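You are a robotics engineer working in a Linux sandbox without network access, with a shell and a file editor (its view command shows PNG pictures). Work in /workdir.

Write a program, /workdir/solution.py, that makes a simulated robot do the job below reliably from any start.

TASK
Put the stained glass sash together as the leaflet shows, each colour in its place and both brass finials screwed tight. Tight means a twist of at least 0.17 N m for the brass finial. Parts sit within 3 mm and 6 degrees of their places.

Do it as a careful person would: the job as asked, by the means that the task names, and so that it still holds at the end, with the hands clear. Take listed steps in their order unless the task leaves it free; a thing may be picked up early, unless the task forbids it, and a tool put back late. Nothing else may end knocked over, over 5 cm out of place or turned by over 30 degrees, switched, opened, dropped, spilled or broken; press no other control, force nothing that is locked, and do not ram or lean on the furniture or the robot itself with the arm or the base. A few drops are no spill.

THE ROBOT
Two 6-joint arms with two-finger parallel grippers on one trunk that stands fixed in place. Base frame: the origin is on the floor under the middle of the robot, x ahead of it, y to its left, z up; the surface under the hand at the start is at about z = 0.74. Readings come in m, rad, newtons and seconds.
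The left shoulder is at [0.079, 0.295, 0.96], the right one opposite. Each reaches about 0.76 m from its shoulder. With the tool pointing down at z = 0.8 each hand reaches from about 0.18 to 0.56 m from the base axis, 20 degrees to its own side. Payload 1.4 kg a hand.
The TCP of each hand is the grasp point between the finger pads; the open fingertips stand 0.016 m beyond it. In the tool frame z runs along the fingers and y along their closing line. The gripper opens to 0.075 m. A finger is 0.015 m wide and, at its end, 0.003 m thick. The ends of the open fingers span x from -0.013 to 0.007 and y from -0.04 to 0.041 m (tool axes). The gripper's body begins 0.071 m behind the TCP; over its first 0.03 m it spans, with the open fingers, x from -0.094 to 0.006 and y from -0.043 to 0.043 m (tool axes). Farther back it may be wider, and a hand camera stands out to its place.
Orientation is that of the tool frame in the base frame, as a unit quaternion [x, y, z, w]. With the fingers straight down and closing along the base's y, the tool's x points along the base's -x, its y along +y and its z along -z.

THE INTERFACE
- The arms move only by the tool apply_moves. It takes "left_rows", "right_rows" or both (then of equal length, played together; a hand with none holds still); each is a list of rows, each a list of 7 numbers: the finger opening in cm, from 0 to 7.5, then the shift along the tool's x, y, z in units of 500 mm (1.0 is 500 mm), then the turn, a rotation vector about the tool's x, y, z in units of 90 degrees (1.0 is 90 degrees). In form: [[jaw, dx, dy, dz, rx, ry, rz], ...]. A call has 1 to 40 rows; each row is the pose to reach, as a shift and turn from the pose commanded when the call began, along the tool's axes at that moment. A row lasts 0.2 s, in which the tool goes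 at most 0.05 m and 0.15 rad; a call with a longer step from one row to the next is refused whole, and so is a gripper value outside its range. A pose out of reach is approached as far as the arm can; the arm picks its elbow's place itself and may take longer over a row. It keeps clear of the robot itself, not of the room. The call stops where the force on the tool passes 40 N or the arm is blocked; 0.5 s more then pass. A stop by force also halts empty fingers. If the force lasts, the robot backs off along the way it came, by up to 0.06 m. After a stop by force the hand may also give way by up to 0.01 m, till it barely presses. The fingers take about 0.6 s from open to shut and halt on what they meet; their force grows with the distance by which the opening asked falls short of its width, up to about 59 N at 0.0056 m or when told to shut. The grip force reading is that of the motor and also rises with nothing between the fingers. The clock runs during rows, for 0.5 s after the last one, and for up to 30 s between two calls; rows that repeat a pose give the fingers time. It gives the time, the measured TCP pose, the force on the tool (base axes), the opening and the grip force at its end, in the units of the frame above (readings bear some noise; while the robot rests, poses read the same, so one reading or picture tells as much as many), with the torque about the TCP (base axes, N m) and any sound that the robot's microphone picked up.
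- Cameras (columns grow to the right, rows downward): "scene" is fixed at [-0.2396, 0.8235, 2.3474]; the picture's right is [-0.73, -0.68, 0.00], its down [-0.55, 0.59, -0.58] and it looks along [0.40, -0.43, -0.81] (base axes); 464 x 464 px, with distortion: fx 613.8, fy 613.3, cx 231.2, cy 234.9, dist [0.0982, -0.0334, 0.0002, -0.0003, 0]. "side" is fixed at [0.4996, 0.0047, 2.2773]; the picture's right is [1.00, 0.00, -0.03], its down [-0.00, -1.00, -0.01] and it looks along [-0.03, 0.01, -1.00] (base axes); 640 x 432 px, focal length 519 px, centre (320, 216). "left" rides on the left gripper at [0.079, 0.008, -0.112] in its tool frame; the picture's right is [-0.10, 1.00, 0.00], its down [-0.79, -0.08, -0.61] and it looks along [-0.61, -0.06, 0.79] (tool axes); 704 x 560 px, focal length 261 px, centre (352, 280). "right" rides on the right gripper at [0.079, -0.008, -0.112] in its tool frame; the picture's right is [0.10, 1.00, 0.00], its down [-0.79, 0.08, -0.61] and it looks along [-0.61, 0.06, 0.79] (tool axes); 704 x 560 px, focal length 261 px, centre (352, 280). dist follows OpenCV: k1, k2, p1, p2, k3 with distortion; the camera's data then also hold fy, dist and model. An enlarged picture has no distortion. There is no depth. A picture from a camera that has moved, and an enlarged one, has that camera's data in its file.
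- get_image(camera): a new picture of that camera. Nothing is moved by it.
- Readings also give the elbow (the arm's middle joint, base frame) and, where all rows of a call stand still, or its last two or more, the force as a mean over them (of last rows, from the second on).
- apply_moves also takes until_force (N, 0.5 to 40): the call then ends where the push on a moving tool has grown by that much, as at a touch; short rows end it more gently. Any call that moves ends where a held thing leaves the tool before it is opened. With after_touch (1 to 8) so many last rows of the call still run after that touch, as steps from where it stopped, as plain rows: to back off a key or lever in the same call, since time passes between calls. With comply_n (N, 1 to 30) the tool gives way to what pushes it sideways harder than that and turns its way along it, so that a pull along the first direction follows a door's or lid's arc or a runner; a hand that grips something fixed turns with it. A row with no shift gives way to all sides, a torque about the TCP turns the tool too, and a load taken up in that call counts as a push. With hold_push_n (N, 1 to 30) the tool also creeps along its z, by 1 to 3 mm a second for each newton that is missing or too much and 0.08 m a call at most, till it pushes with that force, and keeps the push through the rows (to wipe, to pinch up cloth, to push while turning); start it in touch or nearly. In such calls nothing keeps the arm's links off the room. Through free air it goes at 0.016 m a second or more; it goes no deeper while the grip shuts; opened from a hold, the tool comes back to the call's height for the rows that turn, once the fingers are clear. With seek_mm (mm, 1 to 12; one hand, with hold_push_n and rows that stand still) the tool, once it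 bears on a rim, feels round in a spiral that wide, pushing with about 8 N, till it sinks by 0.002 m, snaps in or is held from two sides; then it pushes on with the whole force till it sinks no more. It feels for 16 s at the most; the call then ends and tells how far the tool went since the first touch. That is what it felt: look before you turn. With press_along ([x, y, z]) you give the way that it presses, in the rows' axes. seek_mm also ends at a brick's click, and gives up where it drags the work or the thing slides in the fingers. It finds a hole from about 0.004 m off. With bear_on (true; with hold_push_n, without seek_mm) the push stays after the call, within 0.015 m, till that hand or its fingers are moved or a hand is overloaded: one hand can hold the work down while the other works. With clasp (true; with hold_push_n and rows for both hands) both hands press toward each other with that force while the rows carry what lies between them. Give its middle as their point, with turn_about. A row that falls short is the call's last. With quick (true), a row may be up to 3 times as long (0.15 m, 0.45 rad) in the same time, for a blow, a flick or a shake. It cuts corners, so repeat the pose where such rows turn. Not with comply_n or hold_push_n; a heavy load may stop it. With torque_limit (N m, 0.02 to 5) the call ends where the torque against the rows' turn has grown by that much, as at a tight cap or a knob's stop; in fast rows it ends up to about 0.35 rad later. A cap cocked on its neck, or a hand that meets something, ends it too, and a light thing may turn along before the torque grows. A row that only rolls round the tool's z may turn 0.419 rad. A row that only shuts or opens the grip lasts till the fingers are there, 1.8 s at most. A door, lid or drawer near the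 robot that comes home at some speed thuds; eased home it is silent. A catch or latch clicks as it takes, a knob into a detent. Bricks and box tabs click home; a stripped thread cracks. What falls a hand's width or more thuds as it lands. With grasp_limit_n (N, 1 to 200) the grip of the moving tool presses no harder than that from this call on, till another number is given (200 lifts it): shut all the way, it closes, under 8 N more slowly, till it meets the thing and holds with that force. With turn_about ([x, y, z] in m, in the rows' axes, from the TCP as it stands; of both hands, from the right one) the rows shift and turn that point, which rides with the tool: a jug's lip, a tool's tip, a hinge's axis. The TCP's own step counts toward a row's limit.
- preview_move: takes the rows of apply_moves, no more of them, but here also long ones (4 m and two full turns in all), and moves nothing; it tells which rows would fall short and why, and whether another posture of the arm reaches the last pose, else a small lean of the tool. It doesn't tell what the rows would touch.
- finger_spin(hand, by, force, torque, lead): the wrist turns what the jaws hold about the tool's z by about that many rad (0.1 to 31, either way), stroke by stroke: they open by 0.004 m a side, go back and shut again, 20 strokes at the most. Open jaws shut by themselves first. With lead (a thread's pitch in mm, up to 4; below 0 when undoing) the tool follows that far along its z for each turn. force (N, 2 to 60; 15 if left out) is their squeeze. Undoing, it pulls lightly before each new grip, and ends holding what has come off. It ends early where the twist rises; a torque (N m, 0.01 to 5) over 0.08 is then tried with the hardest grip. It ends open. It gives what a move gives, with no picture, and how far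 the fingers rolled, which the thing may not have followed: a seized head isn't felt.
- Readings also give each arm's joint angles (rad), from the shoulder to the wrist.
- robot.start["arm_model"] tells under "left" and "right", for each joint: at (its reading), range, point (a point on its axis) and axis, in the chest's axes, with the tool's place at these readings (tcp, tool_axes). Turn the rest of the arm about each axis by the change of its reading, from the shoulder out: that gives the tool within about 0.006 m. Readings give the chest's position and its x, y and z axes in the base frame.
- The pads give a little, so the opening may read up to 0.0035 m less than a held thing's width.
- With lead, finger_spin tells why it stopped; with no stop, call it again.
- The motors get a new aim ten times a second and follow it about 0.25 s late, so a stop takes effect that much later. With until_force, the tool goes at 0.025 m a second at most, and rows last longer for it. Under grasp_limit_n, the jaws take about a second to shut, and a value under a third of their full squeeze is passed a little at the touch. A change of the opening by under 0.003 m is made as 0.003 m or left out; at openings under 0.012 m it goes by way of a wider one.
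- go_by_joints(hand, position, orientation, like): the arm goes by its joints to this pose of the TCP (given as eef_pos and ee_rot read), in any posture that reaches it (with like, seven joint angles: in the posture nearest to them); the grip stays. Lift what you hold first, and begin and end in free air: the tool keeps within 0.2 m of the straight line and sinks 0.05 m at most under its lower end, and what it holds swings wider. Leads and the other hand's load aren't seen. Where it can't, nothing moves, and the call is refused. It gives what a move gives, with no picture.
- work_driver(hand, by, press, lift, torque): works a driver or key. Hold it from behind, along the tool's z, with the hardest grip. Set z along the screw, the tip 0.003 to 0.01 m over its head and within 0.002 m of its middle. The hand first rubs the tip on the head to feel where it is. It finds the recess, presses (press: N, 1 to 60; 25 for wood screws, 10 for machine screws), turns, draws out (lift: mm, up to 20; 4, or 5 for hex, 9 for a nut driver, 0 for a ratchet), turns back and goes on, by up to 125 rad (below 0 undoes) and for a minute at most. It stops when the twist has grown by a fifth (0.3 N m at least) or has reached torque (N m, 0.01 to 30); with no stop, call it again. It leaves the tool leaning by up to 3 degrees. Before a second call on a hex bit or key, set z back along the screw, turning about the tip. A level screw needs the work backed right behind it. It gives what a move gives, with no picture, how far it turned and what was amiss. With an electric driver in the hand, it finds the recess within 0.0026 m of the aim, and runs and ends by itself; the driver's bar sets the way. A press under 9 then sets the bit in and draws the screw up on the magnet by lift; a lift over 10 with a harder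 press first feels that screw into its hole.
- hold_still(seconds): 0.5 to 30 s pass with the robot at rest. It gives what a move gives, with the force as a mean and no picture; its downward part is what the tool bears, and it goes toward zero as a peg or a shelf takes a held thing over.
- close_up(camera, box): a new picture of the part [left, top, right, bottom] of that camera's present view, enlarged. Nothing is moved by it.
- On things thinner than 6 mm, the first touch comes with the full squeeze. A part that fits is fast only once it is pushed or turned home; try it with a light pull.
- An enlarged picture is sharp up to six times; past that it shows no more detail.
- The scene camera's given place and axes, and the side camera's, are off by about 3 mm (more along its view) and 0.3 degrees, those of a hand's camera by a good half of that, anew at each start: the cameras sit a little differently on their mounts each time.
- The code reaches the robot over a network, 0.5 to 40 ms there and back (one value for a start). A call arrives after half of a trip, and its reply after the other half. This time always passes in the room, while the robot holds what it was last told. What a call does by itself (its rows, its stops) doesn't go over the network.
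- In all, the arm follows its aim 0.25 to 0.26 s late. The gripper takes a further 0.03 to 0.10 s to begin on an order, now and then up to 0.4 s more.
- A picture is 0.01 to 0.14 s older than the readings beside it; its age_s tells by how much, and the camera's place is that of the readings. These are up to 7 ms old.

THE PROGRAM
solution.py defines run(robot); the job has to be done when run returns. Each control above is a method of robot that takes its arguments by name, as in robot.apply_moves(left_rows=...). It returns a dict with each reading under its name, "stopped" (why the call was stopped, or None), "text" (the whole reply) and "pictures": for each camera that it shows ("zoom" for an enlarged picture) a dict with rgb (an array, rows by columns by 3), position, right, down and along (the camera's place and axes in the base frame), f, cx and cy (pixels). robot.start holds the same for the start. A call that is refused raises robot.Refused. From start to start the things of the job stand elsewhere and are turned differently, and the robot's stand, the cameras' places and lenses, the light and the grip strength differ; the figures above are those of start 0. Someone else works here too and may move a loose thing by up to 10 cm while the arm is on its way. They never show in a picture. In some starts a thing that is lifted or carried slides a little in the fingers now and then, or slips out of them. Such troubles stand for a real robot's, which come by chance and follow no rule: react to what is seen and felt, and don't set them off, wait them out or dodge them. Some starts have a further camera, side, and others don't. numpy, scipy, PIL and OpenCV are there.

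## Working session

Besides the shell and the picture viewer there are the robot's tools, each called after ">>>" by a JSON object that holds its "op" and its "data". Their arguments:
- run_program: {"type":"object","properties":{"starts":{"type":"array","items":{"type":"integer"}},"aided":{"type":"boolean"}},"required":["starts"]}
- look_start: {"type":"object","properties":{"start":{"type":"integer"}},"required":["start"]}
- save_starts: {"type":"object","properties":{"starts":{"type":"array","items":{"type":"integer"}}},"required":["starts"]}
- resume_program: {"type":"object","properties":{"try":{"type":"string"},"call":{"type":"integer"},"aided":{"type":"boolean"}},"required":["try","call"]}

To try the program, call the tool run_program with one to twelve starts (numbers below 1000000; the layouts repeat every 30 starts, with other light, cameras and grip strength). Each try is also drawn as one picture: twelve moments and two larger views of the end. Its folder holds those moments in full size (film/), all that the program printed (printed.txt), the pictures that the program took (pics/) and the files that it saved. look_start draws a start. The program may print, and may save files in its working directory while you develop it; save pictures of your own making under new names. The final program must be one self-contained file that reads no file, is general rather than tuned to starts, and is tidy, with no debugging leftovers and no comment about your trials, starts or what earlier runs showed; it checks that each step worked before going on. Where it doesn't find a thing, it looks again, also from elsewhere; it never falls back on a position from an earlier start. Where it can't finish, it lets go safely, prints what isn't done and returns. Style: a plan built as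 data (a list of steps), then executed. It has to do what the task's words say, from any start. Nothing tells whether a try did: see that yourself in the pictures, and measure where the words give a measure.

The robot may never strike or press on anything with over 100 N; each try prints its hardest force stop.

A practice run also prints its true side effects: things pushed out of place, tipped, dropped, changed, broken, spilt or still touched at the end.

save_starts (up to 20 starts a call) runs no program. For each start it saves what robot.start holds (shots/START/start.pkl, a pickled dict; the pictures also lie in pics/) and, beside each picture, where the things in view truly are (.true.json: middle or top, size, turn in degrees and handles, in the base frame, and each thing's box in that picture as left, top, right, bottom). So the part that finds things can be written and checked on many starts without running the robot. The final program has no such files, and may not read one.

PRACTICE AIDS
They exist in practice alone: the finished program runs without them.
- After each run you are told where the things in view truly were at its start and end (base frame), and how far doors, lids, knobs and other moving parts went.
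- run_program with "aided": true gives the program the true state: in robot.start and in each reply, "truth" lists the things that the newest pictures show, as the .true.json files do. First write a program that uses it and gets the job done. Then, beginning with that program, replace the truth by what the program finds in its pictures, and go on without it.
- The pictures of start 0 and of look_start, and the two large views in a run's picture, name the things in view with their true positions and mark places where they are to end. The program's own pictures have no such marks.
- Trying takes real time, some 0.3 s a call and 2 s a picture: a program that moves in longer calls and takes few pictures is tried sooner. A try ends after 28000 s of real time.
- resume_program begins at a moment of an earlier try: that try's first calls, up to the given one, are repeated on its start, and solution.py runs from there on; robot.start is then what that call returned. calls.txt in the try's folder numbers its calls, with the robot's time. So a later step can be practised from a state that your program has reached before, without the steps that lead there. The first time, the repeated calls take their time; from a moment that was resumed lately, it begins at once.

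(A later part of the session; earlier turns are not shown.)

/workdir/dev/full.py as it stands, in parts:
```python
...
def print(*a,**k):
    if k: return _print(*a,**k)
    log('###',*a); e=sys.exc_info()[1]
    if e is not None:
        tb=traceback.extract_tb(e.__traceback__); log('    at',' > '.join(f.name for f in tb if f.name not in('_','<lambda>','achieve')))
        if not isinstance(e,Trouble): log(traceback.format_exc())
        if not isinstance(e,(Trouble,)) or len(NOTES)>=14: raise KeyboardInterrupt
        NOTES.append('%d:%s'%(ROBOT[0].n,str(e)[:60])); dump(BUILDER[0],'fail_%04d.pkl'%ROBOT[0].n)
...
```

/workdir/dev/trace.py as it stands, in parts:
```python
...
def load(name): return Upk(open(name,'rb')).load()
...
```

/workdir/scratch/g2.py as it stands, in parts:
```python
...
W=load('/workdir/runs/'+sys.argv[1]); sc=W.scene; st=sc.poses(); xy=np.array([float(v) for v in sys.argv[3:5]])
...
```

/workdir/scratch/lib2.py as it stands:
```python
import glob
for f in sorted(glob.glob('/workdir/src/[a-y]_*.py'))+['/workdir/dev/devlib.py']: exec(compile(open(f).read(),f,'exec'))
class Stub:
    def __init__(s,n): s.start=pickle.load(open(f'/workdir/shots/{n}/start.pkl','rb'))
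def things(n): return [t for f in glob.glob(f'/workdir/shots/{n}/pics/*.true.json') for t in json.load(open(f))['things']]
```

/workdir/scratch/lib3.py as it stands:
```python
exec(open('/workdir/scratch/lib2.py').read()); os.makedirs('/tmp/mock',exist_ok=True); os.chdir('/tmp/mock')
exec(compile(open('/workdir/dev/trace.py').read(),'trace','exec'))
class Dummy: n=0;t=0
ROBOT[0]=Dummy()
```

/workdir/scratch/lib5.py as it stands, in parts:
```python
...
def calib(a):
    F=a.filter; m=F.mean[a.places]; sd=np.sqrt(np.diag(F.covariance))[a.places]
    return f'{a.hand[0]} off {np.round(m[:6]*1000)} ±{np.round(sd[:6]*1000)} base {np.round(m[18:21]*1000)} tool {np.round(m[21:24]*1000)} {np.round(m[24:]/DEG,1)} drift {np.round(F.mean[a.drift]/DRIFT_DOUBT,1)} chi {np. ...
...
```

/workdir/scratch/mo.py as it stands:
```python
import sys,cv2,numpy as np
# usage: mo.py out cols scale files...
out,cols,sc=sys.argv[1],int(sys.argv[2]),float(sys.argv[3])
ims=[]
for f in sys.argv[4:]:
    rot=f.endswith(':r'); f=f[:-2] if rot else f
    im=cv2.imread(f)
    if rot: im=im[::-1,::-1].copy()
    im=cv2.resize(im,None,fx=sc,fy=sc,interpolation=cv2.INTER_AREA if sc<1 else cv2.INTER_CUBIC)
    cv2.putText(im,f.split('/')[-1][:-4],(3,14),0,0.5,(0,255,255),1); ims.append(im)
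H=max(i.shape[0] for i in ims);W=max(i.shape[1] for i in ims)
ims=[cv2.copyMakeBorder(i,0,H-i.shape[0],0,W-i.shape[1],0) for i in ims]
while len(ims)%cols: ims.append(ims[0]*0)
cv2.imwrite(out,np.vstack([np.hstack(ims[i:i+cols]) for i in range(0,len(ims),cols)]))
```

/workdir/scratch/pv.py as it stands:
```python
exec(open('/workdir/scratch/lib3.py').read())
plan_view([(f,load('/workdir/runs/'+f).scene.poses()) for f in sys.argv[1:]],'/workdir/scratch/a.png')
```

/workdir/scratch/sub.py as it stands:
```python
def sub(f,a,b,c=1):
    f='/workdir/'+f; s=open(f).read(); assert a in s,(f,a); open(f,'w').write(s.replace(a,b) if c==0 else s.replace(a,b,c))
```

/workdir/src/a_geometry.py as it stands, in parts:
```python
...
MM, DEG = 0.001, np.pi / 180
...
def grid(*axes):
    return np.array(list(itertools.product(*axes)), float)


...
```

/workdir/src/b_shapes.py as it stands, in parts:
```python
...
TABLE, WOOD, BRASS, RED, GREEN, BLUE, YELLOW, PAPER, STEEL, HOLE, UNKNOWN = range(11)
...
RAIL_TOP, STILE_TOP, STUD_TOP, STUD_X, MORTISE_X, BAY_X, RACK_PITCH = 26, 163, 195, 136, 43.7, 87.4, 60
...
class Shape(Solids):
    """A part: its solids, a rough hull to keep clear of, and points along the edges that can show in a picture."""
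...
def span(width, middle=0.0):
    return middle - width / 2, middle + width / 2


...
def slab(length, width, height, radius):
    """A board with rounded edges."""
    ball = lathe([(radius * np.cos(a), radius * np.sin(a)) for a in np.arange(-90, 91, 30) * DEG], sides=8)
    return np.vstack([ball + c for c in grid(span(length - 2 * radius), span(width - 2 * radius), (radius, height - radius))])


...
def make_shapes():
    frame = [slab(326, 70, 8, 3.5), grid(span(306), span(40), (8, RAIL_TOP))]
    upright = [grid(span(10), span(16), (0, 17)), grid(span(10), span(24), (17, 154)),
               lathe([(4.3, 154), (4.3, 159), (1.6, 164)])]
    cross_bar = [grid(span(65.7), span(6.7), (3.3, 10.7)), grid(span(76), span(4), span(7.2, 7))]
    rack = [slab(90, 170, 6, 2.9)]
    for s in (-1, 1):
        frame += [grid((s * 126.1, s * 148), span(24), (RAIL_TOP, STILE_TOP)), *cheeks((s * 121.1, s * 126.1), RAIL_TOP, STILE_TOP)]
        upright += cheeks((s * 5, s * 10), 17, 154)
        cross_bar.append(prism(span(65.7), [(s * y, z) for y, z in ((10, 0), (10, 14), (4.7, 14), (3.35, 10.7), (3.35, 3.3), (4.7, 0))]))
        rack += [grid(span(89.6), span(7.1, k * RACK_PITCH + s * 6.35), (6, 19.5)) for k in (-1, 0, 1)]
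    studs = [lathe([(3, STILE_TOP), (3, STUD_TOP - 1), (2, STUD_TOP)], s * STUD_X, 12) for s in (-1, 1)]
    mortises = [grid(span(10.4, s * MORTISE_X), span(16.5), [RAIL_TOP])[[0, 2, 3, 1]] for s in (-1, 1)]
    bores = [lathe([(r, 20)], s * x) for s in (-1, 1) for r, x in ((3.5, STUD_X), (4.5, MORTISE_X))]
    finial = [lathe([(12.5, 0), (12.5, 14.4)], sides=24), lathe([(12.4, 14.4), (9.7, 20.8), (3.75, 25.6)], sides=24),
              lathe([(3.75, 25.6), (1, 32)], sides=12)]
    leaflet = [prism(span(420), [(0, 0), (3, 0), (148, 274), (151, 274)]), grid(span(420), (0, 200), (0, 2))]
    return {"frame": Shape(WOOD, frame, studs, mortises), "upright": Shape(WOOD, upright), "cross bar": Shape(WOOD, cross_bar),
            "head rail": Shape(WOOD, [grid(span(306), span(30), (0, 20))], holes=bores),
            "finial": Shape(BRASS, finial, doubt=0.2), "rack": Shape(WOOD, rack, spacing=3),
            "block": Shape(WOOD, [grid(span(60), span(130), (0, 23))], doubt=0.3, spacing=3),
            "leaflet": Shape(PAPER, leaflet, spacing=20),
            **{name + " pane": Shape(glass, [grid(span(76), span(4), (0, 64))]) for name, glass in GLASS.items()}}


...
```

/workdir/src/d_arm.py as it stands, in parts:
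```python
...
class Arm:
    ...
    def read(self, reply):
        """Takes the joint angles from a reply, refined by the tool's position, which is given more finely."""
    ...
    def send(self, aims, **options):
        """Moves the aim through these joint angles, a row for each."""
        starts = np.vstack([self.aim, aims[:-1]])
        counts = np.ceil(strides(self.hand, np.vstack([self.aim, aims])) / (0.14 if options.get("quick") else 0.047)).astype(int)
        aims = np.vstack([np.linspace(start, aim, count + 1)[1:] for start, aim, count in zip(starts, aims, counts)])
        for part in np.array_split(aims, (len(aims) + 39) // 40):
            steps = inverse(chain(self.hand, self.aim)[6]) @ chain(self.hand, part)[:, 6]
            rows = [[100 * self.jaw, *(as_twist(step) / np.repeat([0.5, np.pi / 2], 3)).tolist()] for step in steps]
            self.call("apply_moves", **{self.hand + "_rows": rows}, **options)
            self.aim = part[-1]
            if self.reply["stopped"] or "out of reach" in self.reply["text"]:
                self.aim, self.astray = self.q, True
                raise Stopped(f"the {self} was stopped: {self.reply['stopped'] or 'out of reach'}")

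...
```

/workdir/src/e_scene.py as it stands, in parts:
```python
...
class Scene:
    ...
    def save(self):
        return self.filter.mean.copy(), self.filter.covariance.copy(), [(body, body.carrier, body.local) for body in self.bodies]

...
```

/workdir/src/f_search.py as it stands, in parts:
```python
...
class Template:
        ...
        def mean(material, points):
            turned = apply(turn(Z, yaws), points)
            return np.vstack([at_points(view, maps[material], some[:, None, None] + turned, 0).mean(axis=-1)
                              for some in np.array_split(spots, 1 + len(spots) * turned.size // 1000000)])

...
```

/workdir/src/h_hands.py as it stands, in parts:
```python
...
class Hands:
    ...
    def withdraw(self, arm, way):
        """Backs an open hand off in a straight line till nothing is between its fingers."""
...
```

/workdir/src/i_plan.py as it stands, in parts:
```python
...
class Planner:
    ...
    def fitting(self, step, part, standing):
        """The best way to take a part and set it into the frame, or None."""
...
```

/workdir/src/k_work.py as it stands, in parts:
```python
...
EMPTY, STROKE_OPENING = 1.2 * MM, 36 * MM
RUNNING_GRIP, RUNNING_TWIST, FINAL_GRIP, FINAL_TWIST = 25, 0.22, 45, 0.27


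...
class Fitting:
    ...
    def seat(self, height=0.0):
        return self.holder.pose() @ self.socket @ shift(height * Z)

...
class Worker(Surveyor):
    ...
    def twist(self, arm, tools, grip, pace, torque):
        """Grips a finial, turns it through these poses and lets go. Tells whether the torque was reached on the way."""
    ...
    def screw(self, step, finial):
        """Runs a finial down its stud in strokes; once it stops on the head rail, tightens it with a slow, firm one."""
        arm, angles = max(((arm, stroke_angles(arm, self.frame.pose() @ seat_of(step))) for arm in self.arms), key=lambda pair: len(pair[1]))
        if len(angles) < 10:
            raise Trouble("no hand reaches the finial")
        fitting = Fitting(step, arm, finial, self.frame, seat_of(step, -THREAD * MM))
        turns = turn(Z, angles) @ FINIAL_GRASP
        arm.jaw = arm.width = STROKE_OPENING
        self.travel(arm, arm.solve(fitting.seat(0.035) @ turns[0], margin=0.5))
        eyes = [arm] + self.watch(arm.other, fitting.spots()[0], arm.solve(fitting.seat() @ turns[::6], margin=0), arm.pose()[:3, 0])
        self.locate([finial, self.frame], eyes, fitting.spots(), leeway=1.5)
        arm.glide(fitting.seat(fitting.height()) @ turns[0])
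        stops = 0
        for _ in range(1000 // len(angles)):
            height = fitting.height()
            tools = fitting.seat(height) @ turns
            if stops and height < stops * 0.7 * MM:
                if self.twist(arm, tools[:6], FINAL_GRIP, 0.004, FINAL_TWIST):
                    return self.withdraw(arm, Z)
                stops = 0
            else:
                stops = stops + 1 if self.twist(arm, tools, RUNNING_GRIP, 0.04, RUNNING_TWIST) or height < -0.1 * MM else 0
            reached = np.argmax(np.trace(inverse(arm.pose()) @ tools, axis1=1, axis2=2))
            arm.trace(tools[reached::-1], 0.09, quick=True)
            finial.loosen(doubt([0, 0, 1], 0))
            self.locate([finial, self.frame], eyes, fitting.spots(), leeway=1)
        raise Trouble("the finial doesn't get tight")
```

```bash
cd /workdir; sed -i '/^from scipy.sparse.csgraph import dijkstra/d' src/a_geometry.py; for s in 128 126 133 124; do echo "== $s"; grep -E "TASK 1[5-7]|twist|torque" runs/025_start$s/log.txt | sed -E 's/^\[[0-9]+ [0-9]+s w[0-9]+\] *//; s/apply_moves//; s/off \[ */[/; s/  +/ /g' | cut -c1-110 | awk '/^TASK/{printf "\n%s: ", $2; next} /^!/{next} {printf "%s; ", $0}' | sed 's/twist //g'; echo; done; grep -m3 "torque" runs/025_start128/log.txt | cut -c1-300
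```

```text
== 128

15: 25 False h 5.6 [4.2 0.7 1.5 -160.5]; 25 False h 5.1 [2.5 0.4 1.3 -160.5]; 25 False h 4.5 [2.3 0.7 1.2 -160.4]; 25 False h 3.9 [2.4 1.3 2.3 -160.1]; 25 False h 3.4 [2.7 1.1 0.6 -160.3]; 25 False h 2.9 [2.6 0.8 0.4 -160.6]; 25 False h 2.3 [2.7 0.5 1.2 -160.6]; 25 False h 1.8 [3.2 1. 0.2 -160.2]; 25 False h 1.3 [1.8 0.5 0.4 -160.1]; 25 False h 0.7 [3. 0.3 0.3 -160.2]; 25 False h 0.2 [1. -0.7 -0.3 -160.5]; 25 False h -0.3 [-5.1 -15.7 -0.8 63.5]; 45 True h -0.4 [0.4 0.2 0.2 3.3]; 
16: 
17: 25 False h 5.7 [3.4 -0.9 0.4 85.2]; 25 False h 5.5 [2.5 1.3 0.3 85.5]; 25 False h 5.2 [1.3 0.7 0.5 85.6]; 25 False h 5.0 [2.9 -0.3 -0.6 85.1]; 25 False h 4.8 [1.5 -1.2 -1.5 85.3]; 25 False h 4.6 [1.4 -1.3 -0.9 85.1]; 25 False h 4.4 [1.2 -1.1 0.4 85.3]; 25 False h 4.2 [1.7 -0.4 -0.2 85.3]; 25 False h 3.9 [2.3 -0.5 -0.8 85.3]; 25 False h 3.7 [2.2 -1.3 -1.4 85. ]; 25 False h 3.5 [1.4 -1.6 0.7 85.3]; 25 False h 3.2 [1.2 -1.5 -1.3 84.6]; 25 False h 3.0 [0.1 -0.8 0.4 84.8]; 25 False h 2.8 [2. -1.8 -1.6 85.1]; 25 False h 2.5 [1.5 -1.2 -0.2 84.8]; 25 False h 2.3 [1.4 -1.3 0.2 85.3]; 25 False h 2.1 [1.6 -1.3 -0.4 85.4]; 25 False h 1.9 [1.5 -1.3 0. 84.9]; 25 False h 1.6 [1.3 -1.1 0. 84.9]; 25 False h 1.4 [1.6 -1.3 -0.8 85.1]; 25 False h 1.2 [1.5 -1.5 -0.5 84.7]; 25 False h 0.9 [2. -2.3 -0. 85. ]; 25 False h 0.7 [2.1 -1.6 -0.1 85.1]; 25 False h 0.4 [1.7 -1.1 -0.9 84.8]; 25 False h 0.2 [1.9 -1.3 0.5 84.5]; 25 False h -0.1 [1.6 -2.7 1. 84.7]; 25 False h -0.3 [1.4 -2.6 -1.5 84.7]; 45 False h -0.3 [-1.9 -0.2 0.6 24.8]; 25 False h -0.3 [1.5 -3.6 -0.1 84.6]; 45 False h -0.4 [-0.6 -0.7 0. 25. ]; 25 False h -0.3 [1.8 -2.1 -0.2 84.8]; 45 False h -0.4 [-1. -1.1 -1.7 24.7]; 25 False h -0.3 [0.5 -4.4 0.6 84.7]; 45 False h -0.4 [-1.1 -1.3 -1.4 24.3]; 25 False h -0.4 [1.9 -2.4 0.1 84.6]; 45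 False h -0.4 [-1.4 -1.7 -0.8 24.4]; 25 False h -0.4 [2.1 -3.5 0.7 84.7]; 45 False h -0.4 [-1.6 -1.7 0.8 24.9]; 25 True h -0.4 [0.6 -4.4 -0.9 62.3]; 45 False h -0.4 [-2.2 -1.6 0.9 24.5]; 25 False h -0.4 [-0. -5.7 1.2 84.8]; 45 False h -0.4 [-1. -1.4 2. 24.5]; 25 True h -0.4 [0.8 -3.1 0.6 62.3]; 45 False h -0.4 [-1.3 -1.6 1.3 24.6]; 25 False h -0.4 [0.4 -4. 2.2 84.7]; 45 False h -0.4 [-1.6 -1.4 0.6 24.7]; 25 True h -0.4 [-0.2 -5.7 1.2 64.7]; 45 False h -0.4 [-2.8 -2.6 -0.1 24.7]; 25 True h -0.4 [0.7 -3.7 -1.1 65.9]; 45 True h -0.4 [-0.2 -0.8 -1.6 0.4]; 
== 126

15: 25 False h 5.6 [1.4 -1.3 -1.1 55. ]; 25 False h 5.5 [1. 0.9 -0.1 55. ]; 25 False h 5.4 [0.5 0. -1.4 54.9]; 25 False h 5.2 [1.2 0.1 -0.7 55.1]; 25 False h 5.1 [0.7 -0.2 1.2 55.1]; 25 False h 4.9 [0.2 -0.2 1.3 55.3]; 25 False h 4.7 [0.3 0.4 2. 55. ]; 25 False h 4.6 [-0.3 0.1 0.2 54.9]; 25 False h 4.4 [0.5 -0.5 0.3 54.6]; 25 False h 4.3 [0.7 -0.1 1.3 54.3]; 25 False h 4.2 [0.5 -0.6 -0.3 54.5]; 25 False h 4.1 [-0. -0.1 1.6 55. ]; 25 False h 3.9 [0.2 0.2 0.6 54.7]; 25 False h 3.7 [1. 0.4 1.1 55. ]; 25 False h 3.6 [-0.3 -0.1 0.3 54.5]; 25 False h 3.4 [1.2 -1.3 -0. 54.8]; 25 False h 3.2 [-0.1 -0.7 0.4 54.7]; 25 False h 3.1 [1. -1. 0.3 54.3]; 25 False h 2.9 [-0.1 -0.6 0.3 54.8]; 25 False h 2.8 [0.1 -0.5 1.1 54.2]; 25 False h 2.7 [0. -1.4 0.3 54.7]; 25 False h 2.5 [0.2 -0.9 1.4 54.9]; 25 False h 2.3 [1.2 -0.3 0.6 54.8]; 25 False h 2.2 [0.5 -1.3 0.9 54.2]; 25 False h 2.0 [-0.1 -0.3 1.4 54.6]; 25 False h 1.9 [0.8 -0.9 0.9 54.9]; 25 False h 1.7 [0.3 -1.6 0.4 54.7]; 25 False h 1.5 [0.9 -1.1 -0.3 54.9]; 25 False h 1.4 [0.1 -0.2 2.7 54.4]; 25 False h 1.2 [0.7 -0.5 1.1 54.7]; 25 False h 1.1 [-0. -0.1 1.2 54.7]; 25 False h 0.9 [0.5 -0.1 1.2 54.4]; 25 False h 0.8 [-0.4 -1. 0.8 54.3]; 25 False h 0.6 [0.1 -0.1 0.8 54.7]; 25 False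 h 0.5 [0.5 -0.8 1.1 54.5]; 25 False h 0.3 [0.4 -0.5 1.6 54.6]; 25 False h 0.2 [1. -1.4 1.7 54.6]; 25 False h -0.0 [0. -0.6 1.1 54.4]; 25 False h -0.1 [0.6 -0.4 1. 54.6]; 25 False h -0.4 [-0.9 -2. 1. 54.5]; 45 False h -0.5 [-0.1 0.1 1.3 24.3]; 25 False h -0.5 [-0.5 -2.5 0.7 54.4]; 45 True h -0.5 [-1. -0. 0.8 0.4]; 
16: 
17: 25 False h 5.8 [3.2 1.1 1.5 -159.8]; 25 False h 5.3 [1.9 -0.1 1. -160.1]; 25 False h 4.7 [1.3 0.8 1.1 -160.1]; 25 False h 4.3 [2.9 0.2 1.9 -159.9]; 25 False h 3.7 [3.4 1.7 0.7 -160.3]; 25 False h 3.2 [2.4 -0. 1.7 -160.1]; 25 False h 2.7 [2.5 0.3 -0.3 -159.8]; 25 False h 2.2 [2.8 1.5 1.2 -160.1]; 25 False h 1.6 [1.2 1.1 1.2 -160.2]; 25 False h 1.0 [1.8 0.8 0.6 -160.3]; 25 False h 0.4 [2.3 -0.8 -0.2 -160.6]; 25 True h -0.1 [-2.4 -1.5 0.3 18.6]; 45 True h -0.1 [0.6 -0. 1. 6.6]; 
== 133

15: 25 False h 5.5 [4. 1.4 0.7 -160.1]; 25 False h 4.9 [3.7 1.9 1.5 -160. ]; 25 False h 4.4 [2.2 0. 2.1 -160.5]; 25 False h 3.8 [3.6 1.1 0.5 -160.2]; 25 False h 3.3 [3.8 0. 1.2 -160.1]; 25 False h 2.7 [2.3 -0. 1.9 -160.6]; 25 False h 2.2 [3.1 0.1 1.7 -160.5]; 25 False h 1.7 [2.1 0.4 0.5 -160.1]; 25 False h 1.1 [2.6 -0.4 1. -160.3]; 25 False h 0.6 [3.3 0. 2.2 -160.3]; 25 True h -0.1 [1.5 0.1 0.5 -172.2]; 45 True h -0.5 [1.1 0. -0.3 7.2]; 
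16: 
17: 25 False h 5.6 [4. 0.2 -0.9 -160.2]; 25 False h 5.2 [3.9 0.2 1.7 -160.4]; 25 False h 4.6 [1.8 -0.1 -0.5 -160.4]; 25 False h 4.0 [3.5 0. 0.2 -160.4]; 25 False h 3.5 [2.2 0.2 1. -159.9]; 25 False h 3.0 [2.6 -0.3 0.7 -160.4]; 25 False h 2.5 [2.9 0.5 0.1 -160.2]; 25 False h 2.0 [2.4 0.2 -0.6 -160.6]; 25 False h 1.5 [2.5 0.6 0. -160.7]; 25 False h 0.8 [3. 0.5 -1.3 -160.1]; 25 False h 0.3 [1.8 0.4 0.4 -160.4]; 25 False h -0.1 [-5.8 -16.5 0.4 63.8]; 45 True h -0.2 [0.3 0.1 0.2 1.4]; 
== 124

15: 25 False h 5.6 [3.5 1.7 1.9 -155.5]; 25 False h 5.1 [2.3 0.6 1.1 -155. ]; 25 False h 4.6 [2.4 0.9 -0.6 -155.3]; 25 False h 4.0 [2.7 0.9 0.9 -155. ]; 25 False h 3.4 [1.4 0.3 -0.3 -155.2]; 25 False h 2.9 [2.2 0. 0.4 -155.4]; 25 False h 2.3 [3.2 0.3 0.1 -155.2]; 25 False h 1.7 [2.3 0.5 -0.1 -155.2]; 25 False h 1.1 [2.5 -0.1 -0.7 -155.2]; 25 False h 0.6 [2.4 0.2 -0.5 -155.1]; 25 False h -0.0 [4.6 1.4 0.6 -155.5]; 25 False h -0.4 [11.5 -8.4 -0.1 139.7]; 45 False h -0.4 [-1.3 -0.7 0.4 24.7]; 25 False h -0.4 [3.6 1.1 0.4 -155.3]; 45 True h -0.5 [-0.5 -0.2 1.1 -0.1]; 
16: 
17: 25 False h 5.7 [1.4 -0.2 -1.1 -159.8]; 25 False h 5.3 [2.2 0.7 0.5 -159.5]; 25 False h 4.9 [2.5 0.9 0.8 -159.8]; 25 False h 4.5 [2.4 1.1 1.3 -160.1]; 25 False h 3.9 [2.3 1.1 0.8 -160.1]; 25 False h 3.3 [2.8 0.5 0.7 -160. ]; 25 False h 2.8 [2.2 0.3 0.7 -160.2]; 25 False h 2.3 [2.1 0.1 -0.1 -160. ]; 25 False h 1.8 [2.2 0.3 0.7 -160.3]; 25 False h 1.3 [2.4 0.5 0.5 -160.2]; 25 True h 0.6 [2. 1.2 -1. -168.9]; 45 True h 0.2 [-0. -0.4 0.8 12.3]; 
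[788 1298s w2521]    ! apply_moves stopped in row 10 (right hand): the torque grew by the amount asked; the commanded pose is now the measured one
[1111 1826s w3438]    ! apply_moves stopped in row 13 (left hand): the torque grew by the amount asked; the commanded pose is now the measured one
[1145 1889s w3542]    ! apply_moves stopped in row 13 (left hand): the torque grew by the amount asked; the commanded pose is now the measured one
```

```bash
cd /workdir; grep -l -i -E "crack|strip" runs/*/printed.txt runs/*/log.txt 2>/dev/null | head; grep -h "width" runs/025_start1{20,23,24,26,28,30,31,33,35,41,43,46}/log.txt | awk '{print $NF}' | sort -n | uniq -c | sort -k1,1nr | head -14 | awk '{printf "%s×%s ",$2,$1}'
```

```text
60×54 56×27 59×22 52×21 54×21 53×20 58×19 51×17 10×4 61×3 12×2 50×2 9×2 %.0f'%(way.arm.width*1000,way.arm.reply[way.arm.hand+'_gripper_force']))×1 
```

```bash
cd /workdir; cat > /tmp/e3.py <<'EOF'
exec(open('/workdir/scratch/sub.py').read())
s=open('/workdir/src/k_work.py').read()
a=s.index('        stops = 0\n        for _ in range(1000'); b=s.index('            reached = np.argmax')
s=s[:a]+'''        stopped, firm_strokes = False, []
        for _ in range(1200 // len(angles)):
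            height = fitting.height()
            free_run = np.sum(angles[0] - angles < 2 * np.pi * (height - 0.5 * MM) / PITCH)
            firm = stopped or free_run < 10
            tools = fitting.seat(height) @ turns[:12 if firm else free_run]
            stopped = self.twist(arm, tools, *(FIRM_STROKE if firm else RUNNING_STROKE))
            firm_strokes = [(height, stopped), *firm_strokes] if firm else []
            if is_tight(firm_strokes):
                return self.withdraw(arm, Z)
'''+s[b:]
s=s.replace('''"""Runs a finial down its stud in strokes; once it stops on the head rail, tightens it with a slow, firm one."""''','''"""Runs a finial down its stud in strokes; just over the head rail, goes on with slow, firm ones till it is tight."""''')
s=s.replace('''RUNNING_GRIP, RUNNING_TWIST, FINAL_GRIP, FINAL_TWIST = 25, 0.22, 45, 0.27
''','''Stroke = namedtuple("Stroke", "grip pace torque")
RUNNING_STROKE, FIRM_STROKE, PITCH = Stroke(25, 0.04, 0.22), Stroke(45, 0.008, 0.24), 1 * MM


def is_tight(strokes):
    """Judges by the firm strokes, newest first, each as the height before it and whether it reached the torque. A tight finial
    is down and has stopped the hand twice, or has sunk no more while the firm fingers slid round it."""
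    heights, stops = zip(*strokes) if strokes else ((), ())
    return (sum(stops[:2]) == 2 or len(heights) > 4 and heights[4] - heights[0] < 0.2 * MM) and heights[0] < 2.5 * MM
''')
open('/workdir/src/k_work.py','w').write(s)
EOF
python /tmp/e3.py; python - <<'EOF'
import json,glob
for f in glob.glob('/workdir/shots/0/pics/*scene*.true.json'):
    for t in json.load(open(f))['things']: print(t['name'],t['centre'],t.get('size'),t.get('yaw'))
EOF
ls runs/025_start1*/o*.jpg | wc -l; grep -H "LOST.*block" runs/025_start*/log.txt | cut -c1-170
```

```text
sash frame [0.514, 0.026, 0.837] [0.326, 0.07, 0.195] -90.0
upright bar [0.339, 0.453, 0.828] [0.02, 0.024, 0.164] -82.0
upright bar [0.408, 0.463, 0.828] [0.02, 0.024, 0.164] -82.0
blue pane [0.57, 0.29, 0.778] [0.076, 0.004, 0.064] -81.0
red pane [0.584, -0.26, 0.778] [0.076, 0.004, 0.064] -108.0
blue pane [0.47, -0.223, 0.778] [0.076, 0.004, 0.064] -108.0
yellow pane [0.527, -0.241, 0.778] [0.076, 0.004, 0.064] -108.0
green pane [0.689, 0.308, 0.778] [0.076, 0.004, 0.064] -81.0
yellow pane [0.629, 0.299, 0.778] [0.076, 0.004, 0.064] -81.0
cross bar [0.371, 0.339, 0.747] [0.076, 0.02, 0.014] -109.0
cross bar [0.444, 0.11, 0.747] [0.076, 0.02, 0.014] -98.0
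cross bar [0.625, 0.071, 0.747] [0.076, 0.02, 0.014] 34.0
head rail [0.359, -0.072, 0.75] [0.306, 0.03, 0.02] 94.0
brass finial [0.377, 0.179, 0.752] [0.025, 0.025, 0.032] -73.0
brass finial [0.615, -0.045, 0.752] [0.025, 0.025, 0.032] -154.0
mullion block [0.374, 0.458, 0.751] [0.06, 0.13, 0.023] -82.0
44
runs/025_start146/log.txt:[357 612s w1339]   LOST l block 0.18/0.19/0.18/0.19/0.14/0.12/0.09/0.03/0.00/0.00/0.00 d[0. 0. 0. 0. 0. 0.]
runs/025_start146/log.txt:[376 652s w1425]   LOST l block 0.16/0.15/0.16/0.15/0.16/0.09/0.11/0.08/0.00/0.00/0.00 d[0. 0. 0. 0. 0. 0.]
runs/025_start146/log.txt:[1023 1809s w3128]   LOST l block 0.24/0.24/0.24/0.24/0.24/0.24/0.11/0.06/0.01/0.00/-1.00 d[0. 0. 0. 0. 0. 0.]
```

```bash
cd /workdir; ls runs/025_start146/o*.jpg runs/025_start146/loc*; cat scratch/d2.py; python scratch/mo.py scratch/a.png 2 0.9 runs/025_start146/o0357_0.jpg runs/025_start146/o1023_0.jpg
```

```text
runs/025_start146/loc_0055.pkl
runs/025_start146/loc_0058.pkl
runs/025_start146/loc_0298.pkl
runs/025_start146/loc_0338.pkl
runs/025_start146/loc_0357.pkl
runs/025_start146/loc_0376.pkl
runs/025_start146/loc_1023.pkl
runs/025_start146/o0055_0.jpg
runs/025_start146/o0058_0.jpg
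runs/025_start146/o0058_1.jpg
runs/025_start146/o0298_0.jpg
runs/025_start146/o0298_1.jpg
runs/025_start146/o0338_0.jpg
runs/025_start146/o0338_1.jpg
runs/025_start146/o0357_0.jpg
runs/025_start146/o0376_0.jpg
runs/025_start146/o1023_0.jpg
exec(open('/workdir/scratch/lib3.py').read())
for f in sys.argv[1:]:
    scene,saved,bodies,views=load('/workdir/runs/'+f); print(f,[str(b) for b in bodies]); scene.restore(saved)
    H=Hands.__new__(Hands); H.scene=scene; it=iter(views); H.picture=lambda *a:next(it)
    arms=[v.camera.carrier for v in views]; P=[a.pose() for a in arms]
    try: H.locate(bodies,arms)
    except Lost: pass
    print('   arm shift',[tw(inverse(T)@a.pose()).round(1) for a,T in zip(arms,P)])
```

View /workdir/scratch/a.png

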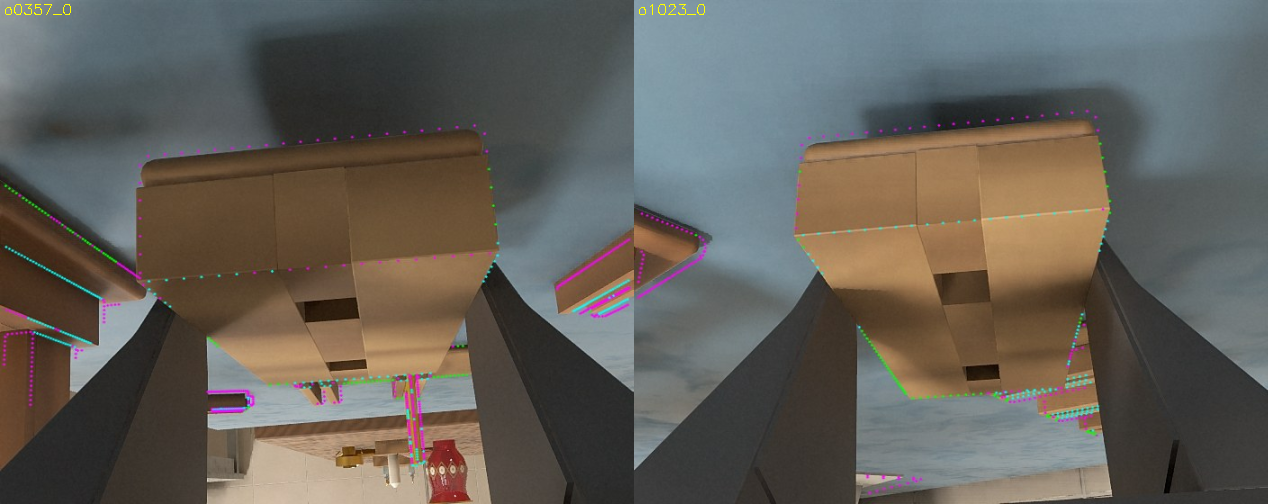

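```bash
cd /workdir; cat > /tmp/e4.py <<'EOF'
exec(open('/workdir/scratch/sub.py').read())
sub('src/b_shapes.py','''"block": Shape(WOOD, [grid(span(60), span(130), (0, 23))], doubt=0.3, spacing=3),''','''"block": Shape(WOOD, [slab(60, 130, 6, 2.9), grid(span(60), span(130), (6, 22.7))], holes=sockets, doubt=0.2, spacing=3),''')
sub('src/b_shapes.py','''    mortises = [grid(span(10.4, s * MORTISE_X), span(16.5), [RAIL_TOP])[[0, 2, 3, 1]] for s in (-1, 1)]
''','''    mortises = [grid(span(10.4, s * MORTISE_X), span(16.5), [RAIL_TOP])[[0, 2, 3, 1]] for s in (-1, 1)]
    sockets = [grid(span(11), span(17, s * 35), [22.7])[[0, 2, 3, 1]] for s in (-1, 1)]
''')
EOF
python /tmp/e4.py; export OMP_NUM_THREADS=1; python scratch/d2.py 025_start146/loc_0357.pkl 025_start146/loc_0376.pkl 025_start146/loc_1023.pkl | cut -c1-200; python scratch/mo.py scratch/a.png 2 0.9 $(ls -t /tmp/mock/o0*.jpg | head -1) runs/025_start146/o0376_0.jpg >/dev/null 2>&1
```

```text
025_start146/loc_0357.pkl ['block']
[0 0s w0]   look l block 0.51 d[-0.1 -1.5  0.5  0.1 -0.1  0.3]
   arm shift [array([-2.3,  0.7, -0.9, -0.5,  0.5,  0.2])]
025_start146/loc_0376.pkl ['block']
[0 0s w1]   look l block 0.51 d[ 0.1 -1.4  0.1  0.1  0.2 -0.3]
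   arm shift [array([-1.7,  1.2, -1.4, -0.4,  0.3,  0.4])]
025_start146/loc_1023.pkl ['block']
[0 0s w1]   look l block 0.54 d[-0.2 -0.6  0.8  0.2  0.2  0.4]
   arm shift [array([-0.9,  1.6, -0.7, -0.2, -0.1, -0.3])]
```

```bash
cd /workdir; export OMP_NUM_THREADS=1; python scratch/pv.py 025_start123/fail_0369.pkl 025_start130/fail_0102.pkl 025_start135/fail_0440.pkl; cat scratch/g2.py; python - <<'EOF'
import json,glob,numpy as np
np.set_printoptions(precision=2,suppress=True,linewidth=200)
P={}
for n in range(30):
    th={(t['name'],tuple(t['centre'])):t for f in glob.glob(f'/workdir/shots/{n}/pics/*.true.json') for t in json.load(open(f))['things']}
    for t in th.values(): P.setdefault(t['name'],[]).append([*t['centre'][:2],t['yaw']])
for k in ('sash frame','cross bar','head rail','brass finial','mullion block','green pane','red pane'):
    a=np.array(P[k]); r=np.minimum(np.hypot(a[:,0]-.06,a[:,1]-.3),np.hypot(a[:,0]-.06,a[:,1]+.3))
    print(k,len(a),'x',np.percentile(a[:,0],[0,10,50,90,100]),'y',np.percentile(a[:,1],[0,10,50,90,100]),'yaw',np.percentile(a[:,2],[0,50,100]),'r',np.percentile(r,[0,50,90,100]))
EOF
```

```text
# g2.py run/pkl kind x y : why grasps fail
exec(open('/workdir/scratch/lib3.py').read())
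W=load('/workdir/runs/'+sys.argv[1]); sc=W.scene; st=sc.poses(); xy=np.array([float(v) for v in sys.argv[3:5]])
b=min(sc.all(sys.argv[2]),key=lambda b:np.linalg.norm(b.centre()[:2]-xy)); G=GRASPS[sys.argv[5] if len(sys.argv)>5 else b.kind]; print(b,b.centre())
for arm in sc.arms:
    print(arm,'offsets',sc.filter.mean[arm.places][:6]*1000)
    tools=st[b]@G.poses; out=way_out(tools); down=tools[:,2,2]<-.3
    for margin in (1,.5,.2):
        q=arm.solve(shift(np.array([0*out,.02*out,.045*out,0*out+lift_of(b)*Z]))@tools,margin); ok=~np.isnan(q).any(axis=2)&down
        al=np.flatnonzero(ok.all(axis=0)); print('  margin',margin,'IK',ok.sum(axis=1),'all',len(al),end=' ')
        if len(al):
            g=np.array([hand_gaps(arm,q[i,al],G.openings[al],st,2*MM) for i in range(4)]); k=np.argsort(-g.min(axis=0))[:3]
            print('free',(g.min(axis=0)>2.5*MM).sum(),'square',((g.min(axis=0)>2.5*MM)&~G.rough[al]).sum())
            for j in k: print('      ',tw(G.poses[al[j]]).round(0),'tilt %.0f'%np.degrees(np.arccos(-tools[al[j],2,2])),'rough'*int(G.rough[al[j]]),g[:,j]*1000,q[0,al[j]],'own %.0f'%(1000*hand_gaps(arm,q[0,al[j]][None],G.openings[al[j]],{},1)[0]),'self %.1f'%(1000*hand_gaps(arm,q[0,al[j]][None],G.openings[al[j]],{b:st[b]},1)[0]))
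        else: print()
sash frame 30 x [0.47 0.48 0.53 0.66 0.69] y [-0.17 -0.07  0.03  0.08  0.25] yaw [-166.  -75.  155.] r [0.44 0.53 0.66 0.68]
cross bar 90 x [0.22 0.32 0.45 0.65 0.71] y [-0.52 -0.22  0.01  0.26  0.41] yaw [-176.    -9.5  174. ] r [0.17 0.45 0.61 0.7 ]
head rail 30 x [0.28 0.29 0.32 0.4  0.45] y [-0.36 -0.18 -0.04  0.09  0.31] yaw [-100.   42.  133.] r [0.23 0.36 0.44 0.46]
brass finial 60 x [0.25 0.3  0.39 0.65 0.7 ] y [-0.43 -0.3   0.03  0.4   0.59] yaw [-179.    2.  178.] r [0.19 0.38 0.61 0.68]
mullion block 16 x [0.33 0.34 0.41 0.48 0.54] y [0.17 0.3  0.37 0.46 0.46] yaw [-124.  -98.  -57.] r [0.28 0.37 0.44 0.48]
green pane 30 x [0.43 0.48 0.56 0.69 0.71] y [0.12 0.19 0.27 0.32 0.39] yaw [-112.  -91.  -80.] r [0.37 0.5  0.63 0.68]
red pane 30 x [0.4  0.47 0.55 0.6  0.65] y [-0.46 -0.34 -0.27 -0.21 -0.14] yaw [-122.   -89.5  -61. ] r [0.34 0.5  0.54 0.61]
```

View /workdir/scratch/a.png

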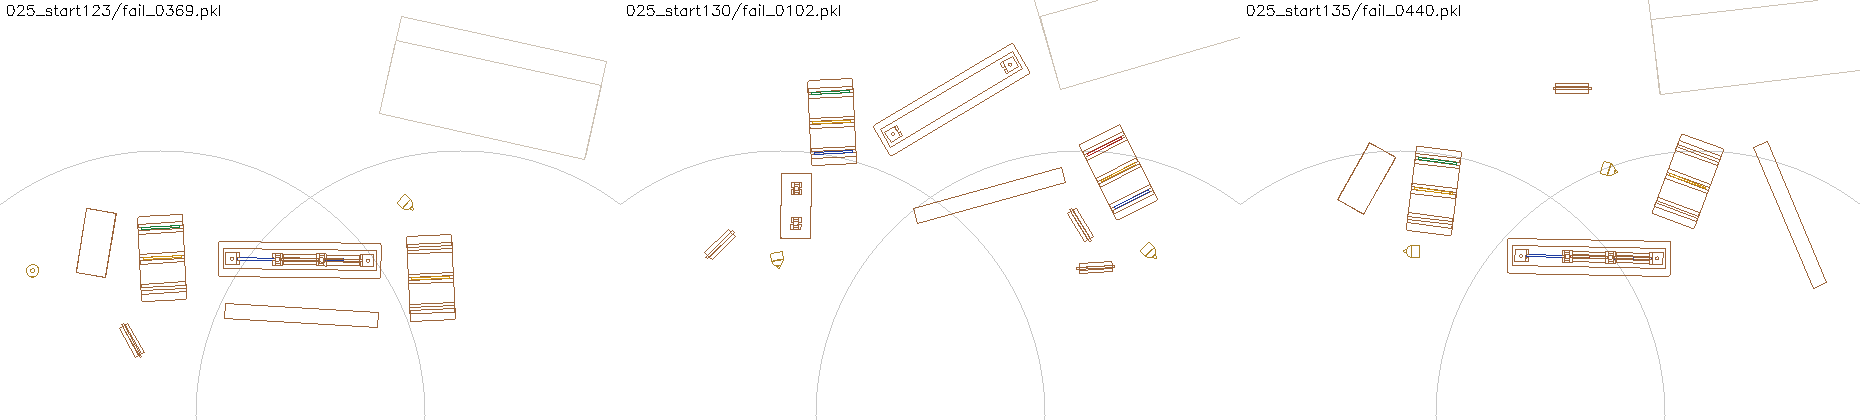

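```bash
cd /workdir; export OMP_NUM_THREADS=1; python scratch/g2.py 025_start135/fail_0440.pkl "cross bar" .714 -.057 | cut -c1-190;  python scratch/g2.py 025_start123/fail_0369.pkl "cross bar" .21 .36 | cut -c1-190 | head -9; python - <<'EOF'
exec(open('/workdir/scratch/lib3.py').read())
C=[]
for f in sorted(glob.glob('/workdir/runs/02[45]_start*')):
    try: W=load(sorted(glob.glob(f+'/state_*.pkl'))[-1])
    except Exception as e: continue
    C.append([W.scene.filter.mean[a.places] for a in W.arms])
C=np.array(C); np.save('/workdir/scratch/calib.npy',C); print(C.shape); print('std',C.std(axis=(0,1))*1000); print('mean',C.mean(axis=(0,1))*1000)
EOF
```

```text
cross bar [ 0.71 -0.04  0.75]
left hand offsets [-18.47   3.59  -3.71  34.65  11.42 -36.38]
  margin 1 IK [0 2 4 0] all 0 
  margin 0.5 IK [0 2 4 0] all 0 
  margin 0.2 IK [0 2 4 0] all 0 
right hand offsets [ 10.28  -2.97 -12.04 -23.45 -20.74  -3.98]
  margin 1 IK [ 6 10 10  6] all 6 free 0 square 0
       [ -0.  22.  17.  93.  93. -50.] tilt 56 rough [-8.54  9.12 27.9  -0.54] [0.44 1.41 0.69 0.14 1.96 0.28] own 30 self 3.8
       [ -0.  20.  17.  93.  93. -50.] tilt 56 rough [-8.54  8.26 27.9  -0.54] [0.44 1.42 0.66 0.15 1.96 0.28] own 30 self 2.3
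       [ -0.  24.  14.  85.  85. -57.] tilt 68 rough [-42.49 -25.91  -5.19 -34.49] [ 0.46  1.33  1.04 -0.35  2.03  0.21] own 30 self 4.6
  margin 0.5 IK [ 6 10 10  6] all 6 free 0 square 0
       [ -0.  22.  17.  93.  93. -50.] tilt 56 rough [-8.54  9.12 27.9  -0.54] [0.44 1.41 0.69 0.14 1.96 0.28] own 30 self 3.8
       [ -0.  20.  17.  93.  93. -50.] tilt 56 rough [-8.54  8.26 27.9  -0.54] [0.44 1.42 0.66 0.15 1.96 0.28] own 30 self 2.3
       [ -0.  24.  14.  85.  85. -57.] tilt 68 rough [-42.49 -25.91  -5.19 -34.49] [ 0.46  1.33  1.04 -0.35  2.03  0.21] own 30 self 4.6
  margin 0.2 IK [ 6 10 10  6] all 6 free 0 square 0
       [ -0.  22.  17.  93.  93. -50.] tilt 56 rough [-8.54  9.12 27.9  -0.54] [0.44 1.41 0.69 0.14 1.96 0.28] own 30 self 3.8
       [ -0.  20.  17.  93.  93. -50.] tilt 56 rough [-8.54  8.26 27.9  -0.54] [0.44 1.42 0.66 0.15 1.96 0.28] own 30 self 2.3
       [ -0.  24.  14.  85.  85. -57.] tilt 68 rough [-42.49 -25.91  -5.19 -34.49] [ 0.46  1.33  1.04 -0.35  2.03  0.21] own 30 self 4.6
cross bar [0.21 0.36 0.75]
left hand offsets [-11.71  -6.13   0.43  30.02  14.22   0.32]
  margin 1 IK [ 87  93 100  87] all 85 free 0 square 0
       [  21.    0.   21.   -0. -150.   -0.] tilt 30  [ 2.49  9.14 14.78  2.49] [-0.42  0.73  2.05  0.86  1.51  0.07] own 5 self 4.6
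       [  15.    0.   21.   -0. -150.   -0.] tilt 30  [-0.61  3.91  9.55 -0.61] [-0.42  0.72  2.08  0.84  1.51  0.07] own -1 self -0.6
       [  27.    0.   21.   -0. -150.   -0.] tilt 30  [-1.25  9.62 20.01  1.14] [-0.42  0.75  2.02  0.88  1.51  0.07] own 10 self 8.0
  margin 0.5 IK [114 119 129 116] all 112 free 0 square 0
       [  21.    0.   21.   -0. -150.   -0.] tilt 30  [ 2.49  9.14 14.78  2.49] [-0.42  0.73  2.05  0.86  1.51  0.07] own 5 self 4.6
       [  15.    0.   21.   -0. -150.   -0.] tilt 30  [-0.61  3.91  9.55 -0.61] [-0.42  0.72  2.08  0.84  1.51  0.07] own -1 self -0.6
(12, 2, 27)
std [15.31  4.59  6.43 38.07 21.89 37.86  0.    0.35  0.82  2.71  3.59  0.01  0.37  0.    0.    0.    0.32  0.25  4.52  2.55  1.6   1.91  0.61  1.78  2.33  2.46  3.15]
mean [-0.82 -2.32 -8.8   3.68  5.68 -3.59  0.   -1.09  0.4  -0.05  1.49 -0.   -0.58  0.    0.    0.   -0.35 -0.26 -1.78 -0.34 -0.34  0.27 -0.1  -1.1   0.52 -0.79  0.23]
```

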